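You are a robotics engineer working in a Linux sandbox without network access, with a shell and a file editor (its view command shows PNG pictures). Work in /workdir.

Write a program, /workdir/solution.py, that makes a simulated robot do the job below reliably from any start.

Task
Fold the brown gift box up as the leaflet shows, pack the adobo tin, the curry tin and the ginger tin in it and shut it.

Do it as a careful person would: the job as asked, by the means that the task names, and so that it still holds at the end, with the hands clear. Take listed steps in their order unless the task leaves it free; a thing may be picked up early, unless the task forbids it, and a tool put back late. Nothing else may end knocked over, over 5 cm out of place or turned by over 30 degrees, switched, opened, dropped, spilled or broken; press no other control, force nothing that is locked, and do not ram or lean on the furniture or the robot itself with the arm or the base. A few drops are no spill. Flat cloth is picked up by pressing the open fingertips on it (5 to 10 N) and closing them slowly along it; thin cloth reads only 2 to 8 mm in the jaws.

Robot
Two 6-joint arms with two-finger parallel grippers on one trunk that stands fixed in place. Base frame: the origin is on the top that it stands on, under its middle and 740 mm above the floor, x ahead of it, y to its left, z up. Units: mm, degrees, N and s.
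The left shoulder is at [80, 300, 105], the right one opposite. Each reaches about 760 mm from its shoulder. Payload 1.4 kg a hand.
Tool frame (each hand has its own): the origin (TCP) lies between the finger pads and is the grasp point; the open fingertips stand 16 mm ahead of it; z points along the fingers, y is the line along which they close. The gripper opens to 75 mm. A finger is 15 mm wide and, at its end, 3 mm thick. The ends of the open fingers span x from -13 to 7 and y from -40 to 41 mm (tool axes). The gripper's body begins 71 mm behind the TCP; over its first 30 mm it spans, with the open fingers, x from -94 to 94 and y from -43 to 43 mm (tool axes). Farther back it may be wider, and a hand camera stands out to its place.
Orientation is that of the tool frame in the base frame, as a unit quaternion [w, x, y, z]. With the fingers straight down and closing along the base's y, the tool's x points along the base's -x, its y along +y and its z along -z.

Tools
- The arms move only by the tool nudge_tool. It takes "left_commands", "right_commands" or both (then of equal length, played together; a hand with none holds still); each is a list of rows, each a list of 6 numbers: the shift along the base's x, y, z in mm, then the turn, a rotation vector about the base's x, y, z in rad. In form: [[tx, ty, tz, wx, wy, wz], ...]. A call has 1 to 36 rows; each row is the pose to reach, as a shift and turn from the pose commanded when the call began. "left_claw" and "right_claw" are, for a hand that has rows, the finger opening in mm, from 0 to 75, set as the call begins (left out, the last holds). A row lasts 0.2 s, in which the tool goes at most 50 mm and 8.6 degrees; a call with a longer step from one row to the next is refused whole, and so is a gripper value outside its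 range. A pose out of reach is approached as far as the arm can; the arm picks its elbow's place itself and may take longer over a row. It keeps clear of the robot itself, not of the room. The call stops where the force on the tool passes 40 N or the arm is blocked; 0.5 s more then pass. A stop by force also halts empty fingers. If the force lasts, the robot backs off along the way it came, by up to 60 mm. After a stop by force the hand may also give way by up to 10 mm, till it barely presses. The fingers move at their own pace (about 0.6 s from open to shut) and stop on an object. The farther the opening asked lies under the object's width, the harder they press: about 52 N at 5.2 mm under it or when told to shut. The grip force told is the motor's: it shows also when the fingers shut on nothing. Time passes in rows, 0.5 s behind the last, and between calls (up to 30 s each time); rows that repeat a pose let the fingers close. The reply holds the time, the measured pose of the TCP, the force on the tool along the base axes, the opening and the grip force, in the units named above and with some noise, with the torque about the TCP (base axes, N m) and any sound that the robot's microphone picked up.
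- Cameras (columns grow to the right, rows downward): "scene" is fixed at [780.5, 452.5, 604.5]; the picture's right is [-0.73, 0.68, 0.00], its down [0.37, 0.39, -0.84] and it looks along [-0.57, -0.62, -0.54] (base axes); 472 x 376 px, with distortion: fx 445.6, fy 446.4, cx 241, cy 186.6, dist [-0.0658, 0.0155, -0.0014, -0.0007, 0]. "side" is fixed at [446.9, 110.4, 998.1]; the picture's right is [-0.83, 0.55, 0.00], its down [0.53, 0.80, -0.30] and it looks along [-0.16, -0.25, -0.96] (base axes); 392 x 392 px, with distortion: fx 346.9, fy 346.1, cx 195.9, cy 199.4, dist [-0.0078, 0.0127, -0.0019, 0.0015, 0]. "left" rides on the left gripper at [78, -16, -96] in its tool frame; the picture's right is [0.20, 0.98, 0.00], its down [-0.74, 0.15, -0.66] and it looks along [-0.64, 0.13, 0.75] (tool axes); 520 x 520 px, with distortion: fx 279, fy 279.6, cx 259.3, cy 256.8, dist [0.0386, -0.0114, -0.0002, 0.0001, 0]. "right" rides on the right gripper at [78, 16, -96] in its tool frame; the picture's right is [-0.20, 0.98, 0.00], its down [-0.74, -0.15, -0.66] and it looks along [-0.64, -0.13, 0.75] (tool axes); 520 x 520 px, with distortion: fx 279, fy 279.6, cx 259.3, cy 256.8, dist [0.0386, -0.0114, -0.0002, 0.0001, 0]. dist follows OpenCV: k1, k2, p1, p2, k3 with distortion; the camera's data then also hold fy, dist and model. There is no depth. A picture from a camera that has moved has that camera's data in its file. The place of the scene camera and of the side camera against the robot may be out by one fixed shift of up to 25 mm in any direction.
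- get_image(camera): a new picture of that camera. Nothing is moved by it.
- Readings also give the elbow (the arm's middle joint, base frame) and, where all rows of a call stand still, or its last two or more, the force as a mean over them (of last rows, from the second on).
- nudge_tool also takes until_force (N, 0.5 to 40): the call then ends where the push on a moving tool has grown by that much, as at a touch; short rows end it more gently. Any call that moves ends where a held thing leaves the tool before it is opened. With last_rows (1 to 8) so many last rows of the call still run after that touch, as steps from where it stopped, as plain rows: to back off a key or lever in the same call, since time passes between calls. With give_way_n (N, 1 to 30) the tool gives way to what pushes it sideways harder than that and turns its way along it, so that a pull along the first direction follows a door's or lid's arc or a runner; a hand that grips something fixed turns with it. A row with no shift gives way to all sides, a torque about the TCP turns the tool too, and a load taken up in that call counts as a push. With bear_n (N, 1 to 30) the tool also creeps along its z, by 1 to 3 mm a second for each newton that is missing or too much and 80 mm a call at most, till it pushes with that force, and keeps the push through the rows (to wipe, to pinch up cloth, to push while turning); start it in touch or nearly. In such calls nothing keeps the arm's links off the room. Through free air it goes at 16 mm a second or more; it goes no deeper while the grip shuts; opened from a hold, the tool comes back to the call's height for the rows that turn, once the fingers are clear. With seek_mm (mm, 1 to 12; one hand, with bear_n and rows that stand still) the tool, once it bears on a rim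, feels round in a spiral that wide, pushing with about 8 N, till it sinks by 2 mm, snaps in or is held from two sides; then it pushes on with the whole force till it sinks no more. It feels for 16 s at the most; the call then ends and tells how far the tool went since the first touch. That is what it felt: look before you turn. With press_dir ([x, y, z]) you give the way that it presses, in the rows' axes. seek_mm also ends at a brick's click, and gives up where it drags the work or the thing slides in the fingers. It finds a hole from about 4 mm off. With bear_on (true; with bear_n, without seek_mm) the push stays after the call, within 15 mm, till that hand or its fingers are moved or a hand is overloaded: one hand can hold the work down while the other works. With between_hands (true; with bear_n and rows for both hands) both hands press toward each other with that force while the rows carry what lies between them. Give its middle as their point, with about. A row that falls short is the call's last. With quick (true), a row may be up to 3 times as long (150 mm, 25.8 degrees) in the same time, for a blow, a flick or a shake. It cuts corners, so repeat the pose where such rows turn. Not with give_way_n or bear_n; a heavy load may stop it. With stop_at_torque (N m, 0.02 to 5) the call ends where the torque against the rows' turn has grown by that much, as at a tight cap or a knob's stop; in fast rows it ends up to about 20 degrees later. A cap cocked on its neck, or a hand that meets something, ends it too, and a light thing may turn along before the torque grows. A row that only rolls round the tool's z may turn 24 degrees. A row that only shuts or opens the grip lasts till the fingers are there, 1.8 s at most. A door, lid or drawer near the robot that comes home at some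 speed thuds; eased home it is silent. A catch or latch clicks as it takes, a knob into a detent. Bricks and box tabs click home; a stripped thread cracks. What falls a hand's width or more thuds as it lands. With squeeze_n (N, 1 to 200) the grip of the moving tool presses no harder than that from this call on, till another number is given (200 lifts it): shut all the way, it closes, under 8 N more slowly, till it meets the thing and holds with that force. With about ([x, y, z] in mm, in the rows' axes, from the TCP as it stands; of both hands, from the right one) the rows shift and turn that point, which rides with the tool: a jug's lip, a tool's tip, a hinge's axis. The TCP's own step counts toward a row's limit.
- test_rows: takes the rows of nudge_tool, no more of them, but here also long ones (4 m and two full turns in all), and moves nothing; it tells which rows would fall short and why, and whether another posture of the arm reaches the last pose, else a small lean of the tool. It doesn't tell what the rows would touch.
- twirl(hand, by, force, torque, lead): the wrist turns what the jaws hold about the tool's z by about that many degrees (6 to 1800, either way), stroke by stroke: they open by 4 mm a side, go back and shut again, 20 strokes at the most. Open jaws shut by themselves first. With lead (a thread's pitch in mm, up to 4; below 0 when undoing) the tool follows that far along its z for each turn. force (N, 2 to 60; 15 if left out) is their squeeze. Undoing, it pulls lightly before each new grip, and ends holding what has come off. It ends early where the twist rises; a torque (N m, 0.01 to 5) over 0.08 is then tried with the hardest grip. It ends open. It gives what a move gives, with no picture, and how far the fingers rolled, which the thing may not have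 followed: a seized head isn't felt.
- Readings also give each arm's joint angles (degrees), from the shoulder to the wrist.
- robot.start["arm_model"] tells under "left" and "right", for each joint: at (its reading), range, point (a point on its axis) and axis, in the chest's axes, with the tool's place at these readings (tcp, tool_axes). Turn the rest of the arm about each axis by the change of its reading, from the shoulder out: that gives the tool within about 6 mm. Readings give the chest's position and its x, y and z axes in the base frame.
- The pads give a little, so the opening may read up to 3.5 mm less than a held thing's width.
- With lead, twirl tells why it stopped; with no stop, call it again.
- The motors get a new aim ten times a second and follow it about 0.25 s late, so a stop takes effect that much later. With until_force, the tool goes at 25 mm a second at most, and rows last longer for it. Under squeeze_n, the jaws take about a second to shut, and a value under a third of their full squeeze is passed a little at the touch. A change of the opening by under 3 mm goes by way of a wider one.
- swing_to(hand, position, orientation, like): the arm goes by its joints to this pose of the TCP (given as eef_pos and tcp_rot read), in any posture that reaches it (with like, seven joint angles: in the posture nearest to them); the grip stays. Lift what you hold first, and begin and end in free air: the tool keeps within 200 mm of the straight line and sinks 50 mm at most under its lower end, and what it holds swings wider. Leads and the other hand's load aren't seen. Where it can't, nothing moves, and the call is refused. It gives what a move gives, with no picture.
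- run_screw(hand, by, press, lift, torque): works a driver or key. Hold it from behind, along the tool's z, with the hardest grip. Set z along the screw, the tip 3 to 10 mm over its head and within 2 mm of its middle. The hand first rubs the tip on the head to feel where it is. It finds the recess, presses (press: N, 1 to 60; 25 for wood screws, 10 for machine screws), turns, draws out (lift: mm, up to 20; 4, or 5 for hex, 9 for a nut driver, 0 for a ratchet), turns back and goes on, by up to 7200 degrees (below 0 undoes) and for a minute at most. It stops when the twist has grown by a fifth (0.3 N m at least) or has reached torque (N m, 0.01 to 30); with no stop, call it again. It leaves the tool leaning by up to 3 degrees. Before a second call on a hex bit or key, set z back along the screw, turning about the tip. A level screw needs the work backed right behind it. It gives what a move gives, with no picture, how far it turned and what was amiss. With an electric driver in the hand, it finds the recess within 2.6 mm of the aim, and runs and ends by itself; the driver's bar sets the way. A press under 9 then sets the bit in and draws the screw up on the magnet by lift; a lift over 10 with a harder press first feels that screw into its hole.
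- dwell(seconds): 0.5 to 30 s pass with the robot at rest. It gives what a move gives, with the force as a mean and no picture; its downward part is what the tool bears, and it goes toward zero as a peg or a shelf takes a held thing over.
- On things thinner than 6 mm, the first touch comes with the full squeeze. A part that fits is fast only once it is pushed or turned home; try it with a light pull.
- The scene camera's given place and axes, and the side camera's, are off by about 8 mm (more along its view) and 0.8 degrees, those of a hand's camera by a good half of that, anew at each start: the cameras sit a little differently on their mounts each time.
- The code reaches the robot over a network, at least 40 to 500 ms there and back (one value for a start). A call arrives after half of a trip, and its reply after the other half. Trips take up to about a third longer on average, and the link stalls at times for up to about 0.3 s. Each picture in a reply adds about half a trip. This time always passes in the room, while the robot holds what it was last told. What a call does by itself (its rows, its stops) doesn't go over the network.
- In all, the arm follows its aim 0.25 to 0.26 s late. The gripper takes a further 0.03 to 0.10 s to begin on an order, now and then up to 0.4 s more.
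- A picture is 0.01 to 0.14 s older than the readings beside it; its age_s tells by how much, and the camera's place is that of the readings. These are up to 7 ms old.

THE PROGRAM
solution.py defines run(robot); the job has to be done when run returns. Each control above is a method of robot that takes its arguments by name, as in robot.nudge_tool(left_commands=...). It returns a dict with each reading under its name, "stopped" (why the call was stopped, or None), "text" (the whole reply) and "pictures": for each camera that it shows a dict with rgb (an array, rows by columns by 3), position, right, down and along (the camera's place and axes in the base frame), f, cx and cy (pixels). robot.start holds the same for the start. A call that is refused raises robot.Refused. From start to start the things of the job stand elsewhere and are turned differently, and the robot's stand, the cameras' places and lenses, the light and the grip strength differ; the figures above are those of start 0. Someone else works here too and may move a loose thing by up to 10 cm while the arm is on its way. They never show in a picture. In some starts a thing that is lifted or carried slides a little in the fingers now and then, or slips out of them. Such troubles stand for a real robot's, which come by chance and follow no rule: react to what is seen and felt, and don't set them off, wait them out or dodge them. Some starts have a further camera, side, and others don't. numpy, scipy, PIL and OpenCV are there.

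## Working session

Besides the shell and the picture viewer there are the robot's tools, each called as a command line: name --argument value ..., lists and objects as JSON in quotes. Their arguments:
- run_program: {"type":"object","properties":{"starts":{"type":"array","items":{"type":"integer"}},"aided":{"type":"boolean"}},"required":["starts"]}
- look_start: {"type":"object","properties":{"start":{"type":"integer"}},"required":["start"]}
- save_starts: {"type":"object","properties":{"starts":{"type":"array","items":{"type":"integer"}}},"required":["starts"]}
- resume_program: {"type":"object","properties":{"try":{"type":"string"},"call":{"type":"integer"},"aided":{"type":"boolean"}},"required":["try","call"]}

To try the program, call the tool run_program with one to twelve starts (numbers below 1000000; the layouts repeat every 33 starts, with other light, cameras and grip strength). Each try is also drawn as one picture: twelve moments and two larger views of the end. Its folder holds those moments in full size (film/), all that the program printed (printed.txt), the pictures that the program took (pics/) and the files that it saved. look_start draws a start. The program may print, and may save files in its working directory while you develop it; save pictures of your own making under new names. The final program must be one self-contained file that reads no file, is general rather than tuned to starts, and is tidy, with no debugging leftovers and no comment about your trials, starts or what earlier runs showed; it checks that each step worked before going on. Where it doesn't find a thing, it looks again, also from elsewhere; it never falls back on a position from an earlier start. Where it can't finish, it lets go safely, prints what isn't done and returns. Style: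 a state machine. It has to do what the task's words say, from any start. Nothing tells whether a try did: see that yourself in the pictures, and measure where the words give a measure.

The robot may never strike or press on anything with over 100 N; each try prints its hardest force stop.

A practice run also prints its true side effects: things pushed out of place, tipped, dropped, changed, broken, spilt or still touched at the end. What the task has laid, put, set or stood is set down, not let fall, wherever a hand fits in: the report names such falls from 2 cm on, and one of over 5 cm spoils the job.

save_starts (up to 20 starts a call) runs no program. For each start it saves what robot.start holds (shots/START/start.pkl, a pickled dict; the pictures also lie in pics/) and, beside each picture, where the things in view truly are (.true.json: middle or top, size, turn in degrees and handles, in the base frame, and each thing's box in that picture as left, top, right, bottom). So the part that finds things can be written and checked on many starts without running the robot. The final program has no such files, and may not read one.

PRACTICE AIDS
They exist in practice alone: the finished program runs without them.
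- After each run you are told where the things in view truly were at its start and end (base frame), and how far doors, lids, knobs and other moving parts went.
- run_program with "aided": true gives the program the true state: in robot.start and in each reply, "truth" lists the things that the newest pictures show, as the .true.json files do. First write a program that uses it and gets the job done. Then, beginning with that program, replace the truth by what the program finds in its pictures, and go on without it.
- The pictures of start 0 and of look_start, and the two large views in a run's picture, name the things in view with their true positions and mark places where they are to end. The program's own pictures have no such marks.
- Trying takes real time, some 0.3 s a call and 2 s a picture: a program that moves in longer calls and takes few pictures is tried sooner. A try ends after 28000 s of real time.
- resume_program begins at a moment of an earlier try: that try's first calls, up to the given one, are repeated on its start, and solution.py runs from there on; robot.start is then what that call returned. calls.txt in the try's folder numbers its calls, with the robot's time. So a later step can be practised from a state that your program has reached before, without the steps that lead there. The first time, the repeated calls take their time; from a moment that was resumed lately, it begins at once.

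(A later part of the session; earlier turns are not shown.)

```bash
cd /workdir; for e in e17 e18 e22 e26 e27 e30 e37 e40 e46; do echo "#### $e"; cat dev/$e.py; done
```

```text
#### e17
def earpose(c, B, sg, e, sk, w=0, r=38, a=30, lift=0, F=(0, 0, 0), M=(0, 0, 0), shift=0):
    f, u = B[:, 0], B[:, 1]; W = rot(u, -w); o = sg * u
    d = W @ (o * cosd(e) + UP * sind(e)); al = W @ f
    p = c + 64 * f + 2 * UP + al * a + o * (100 + shift) + d * r + UP * lift
    R = tool_axes(-d * cosd(sk) + al * sind(sk), -al)
    return at(p, R, B @ np.array(F, float), (0, 0, 0), B @ np.array(M, float))
def main(x):
    x.pic("side"); h = "right"; sg = -1; sk = 30
    x.by(h, [0, 0, 30])
    drag(x, h, (-20, 0), (400, -217), 93, N=14)
    c, B = x.box()
    x.fly(h, earpose(c, B, sg, 45, sk, shift=45, lift=40)[:2], claw=60)
    x.go(h, earpose(c, B, sg, 45, sk, shift=45, lift=-6), earpose(c, B, sg, 45, sk, lift=-4), mm=12); S(x, "under", h, ("side", "scene", h))
    x.go(h, earpose(c, B, sg, 45, sk), claw=0, squeeze_n=200, hold=4); S(x, "grip", h, ("side", "scene", h))
    c2, B2 = frame(345, -230, 90)
    x.go(h, earpose(c, B, sg, 70, sk, lift=6), earpose(c2, B2, sg, 90, sk, lift=6), earpose(c2, B2, sg, 90, sk, F=(0, 0, -2)), mm=15); S(x, "back", h, ("side", "scene"))
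    for w in (30, 55):
        x.go(h, *[earpose(c2, B2, sg, 90, sk, v, F=(0, 0, -3), M=(0, -0.3, 0)) for v in (w - 18, w)], mm=15); S(x, f"w{w}", h, ("side", "scene"))
    x.relax(h); x.claw(h, 30)
    p, R = x.aim(h); x.go(h, (p - R[:, 2] * 50 + UP * 20, R)); S(x, "off", h, ("side", "scene"))
#### e18
def main(x):
    x.pic("side"); h = "right"; sg = -1
    c, B = x.box(); c2, B2 = frame(325, -220, 90)
    p, R = x.pose(h); x.relax(h); x.go(h, (p + c2 - c, R), mm=15); x.relax(h); x.claw(h, 20); S(x, "open", h)
    c, B = x.box(); sk = -5
    x.go(h, earpose(c, B, sg, 80, sk, r=34, a=26), claw=30)
    x.go(h, earpose(c, B, sg, 80, sk, r=34, a=26), claw=0, hold=4); S(x, "regrip", h)
    for w in (30, 62):
        x.go(h, *[earpose(c, B, sg, 85, sk, v, r=34, a=26, F=(0, 0, -3), M=(0, -0.5, 0)) for v in (w - 16, w)], mm=15); S(x, f"w{w}", h, ("side", "scene"))
    x.relax(h); x.claw(h, 30)
    p, R = x.aim(h); x.go(h, (p - R[:, 2] * 45 + UP * 20, R), (p + np.array([-30, -100, 130]), tool_axes(-UP + B[:, 0] * .3, -B[:, 0]))); S(x, "off", h, ("side", "scene"))
    g = "left"; x.by(g, [0, 0, 40])
    regrip(x, g, 55, -38, 1, fly=True); S(x, "F grip", g, ("side", "scene", g))
#### e22
def main(x):
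    x.pic("side"); h = "right"; g = "left"; low = (0, 37.5, 16)
    c, B = x.box(); L = lambda *a, **k: lidpose(c, B, -1, *a, d=78, **k)
    x.fly(g, L(0, U=185, dip=35, dn=50, tip=low)[:2], claw=75)
    x.go(g, L(0, U=180, dip=35, dn=-16, tip=low), L(0, U=122, dip=35, dn=-16, tip=low), mm=15); S(x, "under", g, ("side", "scene", g))
    x.go(g, L(25, 10, U=118, dip=15, dn=-5, sk=10, tip=low), L(25, 10, U=115, dn=-5, sk=20, dip=5, tip=low), L(25, 10, U=80, dn=-8, sk=20, tip=low), mm=15); S(x, "in", g, ("side", "scene", g))
    x.go(g, L(25, 5, U=80, sk=20), claw=0, squeeze_n=200, mm=8, hold=4); S(x, "grip", g, ("side", "scene"))
    x.go(g, *[L(a, U=80, sk=20) for a in (45, 70)], L(95, U=80, sk=20, F=(0, 0, -3)), mm=20); S(x, "95", g, ("side", "scene"))
    x.relax(h); x.claw(h, 60); p, R = x.aim(h); x.go(h, (p + UP * 85, R), (p + [0, -220, 110], R)); S(x, "N off", g)
    x.go(g, *[L(a, U=80, sk=20, F=(0, 0, -4), M=(0, .3, 0)) for a in (110, 130, 152)], mm=20); S(x, "152", g, ("side", "scene"))
    x.dwell(30)
    x.go(g, L(120, U=80, sk=20, F=(0, 0, -2)), L(88, U=80, sk=20), mm=20); x.claw(g, 60)
    p, R = x.aim(g); x.go(g, (p - R[:, 2] * 100, R)); S(x, "off", g, ("side", "scene"))
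#### e26
def main(x):
    x.pic("side"); h = "right"; g = "left"
    c, B = x.box(); L = lambda *a, **k: lidpose(c, B, -1, *a, d=78, **k)
    p, R = x.aim(h); x.go(h, (p + UP * 85, R)); x.fly(h, (np.array([250, -560, 120]), tool_axes(-UP, [-.5, .5, 0])))
    x.go(g, *[L(a, U=80, sk=20, F=(0, 0, -4), M=(0, .3, 0)) for a in (110, 130)], mm=20); S(x, "130", g, ("side", "scene"))
    for a, lam, N in ((145, 0, 4), (155, 0, 4), (160, 0, 8), (163, 0, 13)):
        x.go(g, L(a, lam, U=80, sk=20, F=(0, 0, -N), M=(0, .3, 0)), mm=20); S(x, f"{a}", g, ("side", "scene"))
    for i in range(3): x.dwell(30)
    S(x, "held", g)
    x.go(g, L(120, U=80, sk=20, F=(0, 0, -2)), L(95, U=80, sk=20), mm=20); x.claw(g, 60)
    p, R = x.aim(g); x.go(g, (p - R[:, 2] * 100, R)); S(x, "off", g, ("side", "scene"))
    x.dwell(30); S(x, "later", g)
#### e27
def main(x):
    x.pic("side"); h = "left"; sg = -1
    p, R = x.aim(h); x.go(h, (p + [-40, 150, 0], R))
    holdwall(x, "right", 60, -28, -1, (305, -255, 268))
    ears(x, h, sg); tap(x, h, sg); chain_in(x, h, "right", sg); roll(x, h, sg)
#### e30
def main(x):
    x.pic("side"); h = "right"; g = "left"; c, B = x.box(); to = (375, -165, 245)
    p, R, _ = sidegrip(c, B, -1); x.go(g, poke(c, B, -1, (40, 104), 85, 12, 25, 0), claw=45); x.go(g, (p, R)); x.go(g, (p, R), claw=0, squeeze_n=200, hold=4)
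    x.relax(h); x.claw(h, 40); p, R = x.aim(h); x.go(h, (p - R[:, 2] * 70, R)); x.fly(h, (np.array([300, -450, 130]), tool_axes(-UP, [-.8, .5, 0])))
    x.go(g, sidegrip(*frame(*to), -1, z=27), mm=15); x.expect(*to); seat(x, g, 12); S(x, "hold", g, ("side", "scene"))
    ears(x, h, 1, a=20, bb=12); chain_in(x, h, g, 1, b=25); roll(x, h, 1)
    p, R = x.aim(h); x.go(h, (p - R[:, 2] * 80, R)); S(x, "done", h, ("side", "scene"))
#### e37
def main(x):
    x.pic("side"); N = "right"; F = "left"; c, B = x.box()
    x.go(N, poke(c, B, 1, (60, 200), 130, 25, 25, 0)); park(x, N)
    to = (310, -150, 268); x.go(F, sidegrip(*frame(*to), -1, z=27), mm=15); x.expect(*to); leave(x, F); x.by(F, [-20, 90, 10]); S(x, "left", F)
    for name, fu, t in (("adobo tin", (15, -53), 25), ("curry tin", (-11, 0), 18), ("ginger tin", (15, 53), 12)): tin(x, F, name, fu, -1, t)
    sidehold(x, F, -1, (360, -150, 228), f=17, b=25, z=25)
    c, B = x.box(); x.fly(N, poke(c, B, 1, (-40, 210), 150, 45, 10, 90)[:2])
    wing(x, N, 1, el=45, el2=35, z=110)
#### e40
def main(x):
    x.pic("side"); N = "right"; F = "left"
    x.go(F, (*x.aim(F), -UP * 5))
    unwing(x, N, 1); S(x, "N off", N); c, B = x.box()
    x.go(N, poke(c, B, 1, (-10, 135), 145, 5, 50, 0), poke(c, B, 1, (-15, 110), 180, 30, 25, 45), claw=0); S(x, "N via", N)
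    L = lambda l, s, **k: lidtip(c, B, 1, l, 40, 22, s=s, U=35, **k)
    x.go(N, L(44, 135, off=25), L(45, 135, F=1.5), mm=12); S(x, "N on", N, ("side", "scene"))
    unwing(x, F, -1); S(x, "F off", F, ("side", "scene")); c, B = x.box()
    x.go(N, L(52, 121, F=3), mm=6); S(x, "52", N, ("side", "scene"))
    x.go(N, L(60, 110, F=3), mm=6); S(x, "60", N, ("side", "scene", F))
    if x.truth["lid"]["now"] < 50: return
    tuck(x, F, N, -1, lam0=lidangle(x))
    x.dwell(20); S(x, "later", F, ("side", "scene", F))
#### e46
def tuck(x, h, g, sg, lam0=70, p0=19, sk=13, r=38, U=76, low=48):
    walltop(x, g, -sg, down=11); c, B = x.box(); o = sg * B[:, 1]
    def T(phi, lam, P=0, M=0, out=0, **k):
        p, R, F = tuckpose(c, B, sg, phi, lam, 1, sk, **{"r": r, "U": U, "F": (-P * cosd(lam), 0, P * sind(lam)), "M": B[:, 1] * M, **k})
        return p + out * lidway(B, lam + phi - 90), R, F
    R = T(p0, lam0)[1]; tip = T(0, lam0); tip = tip[0] + tip[1] @ TIP
    x.go(h, poke(c, B, sg, (70, 160), 130, 55, 55, -40), at(tip + o * 55 + UP * 8, R), claw=40); x.go(h, at(tip + UP * 5, R)); S(x, "at flap", h)
    tip = T(p0, lam0 - 3); tip = tip[0] + tip[1] @ TIP
    x.go(h, at(tip, R), claw=0, squeeze_n=200, mm=6, hold=4); S(x, "flap grip", h)
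    x.go(h, T(28, 58, 1.4, .12), T(50, low, 2, .13)); S(x, "lifted", h)
    x.go(h, *[T(p, low, 2, .13 + (p - 50) * .002) for p in np.linspace(50, 108, 7)], hold=6); S(x, "flap bent", h, ("side", "scene", h))
    if x.truth["brown gift box"]["tilt"] > 8: raise Unreachable("tipped")
    x.go(h, *[T(p, l, 1, .24) for p, l in ((108, 54), (108, 60))], mm=8); S(x, "flap over", h, ("side", "scene", h))
    x.go(h, *[T(p, l, .3, .24) for p, l in ((107, 64), (106, 67), (104, 70))], mm=8); S(x, "flap in", h, ("side", "scene", h))
    x.go(h, T(95, 70, 0, .05), mm=6); S(x, "eased", h, ("side", "scene", h))
    x.go(h, T(95, 70), claw=11); x.go(h, T(95, 69, back=25), T(95, 67, back=60), mm=8); S(x, "flap free", h, ("side", "scene", h))
    x.relax(g); x.by(g, UP * 70 - o * 15); S(x, "unheld", g); c, B = x.box()
    x.go(g, lidtip(c, B, -sg, 68, 40, 22, s=108, U=35, off=20), lidtip(c, B, -sg, 72, 40, 22, s=108, U=35)); presslid(x, g, -sg)


def main(x):
    x.pic("side"); N = "right"; F = "left"
    tuck(x, F, N, -1)
    x.dwell(20); S(x, "later", F, ("side", "scene", F))
```

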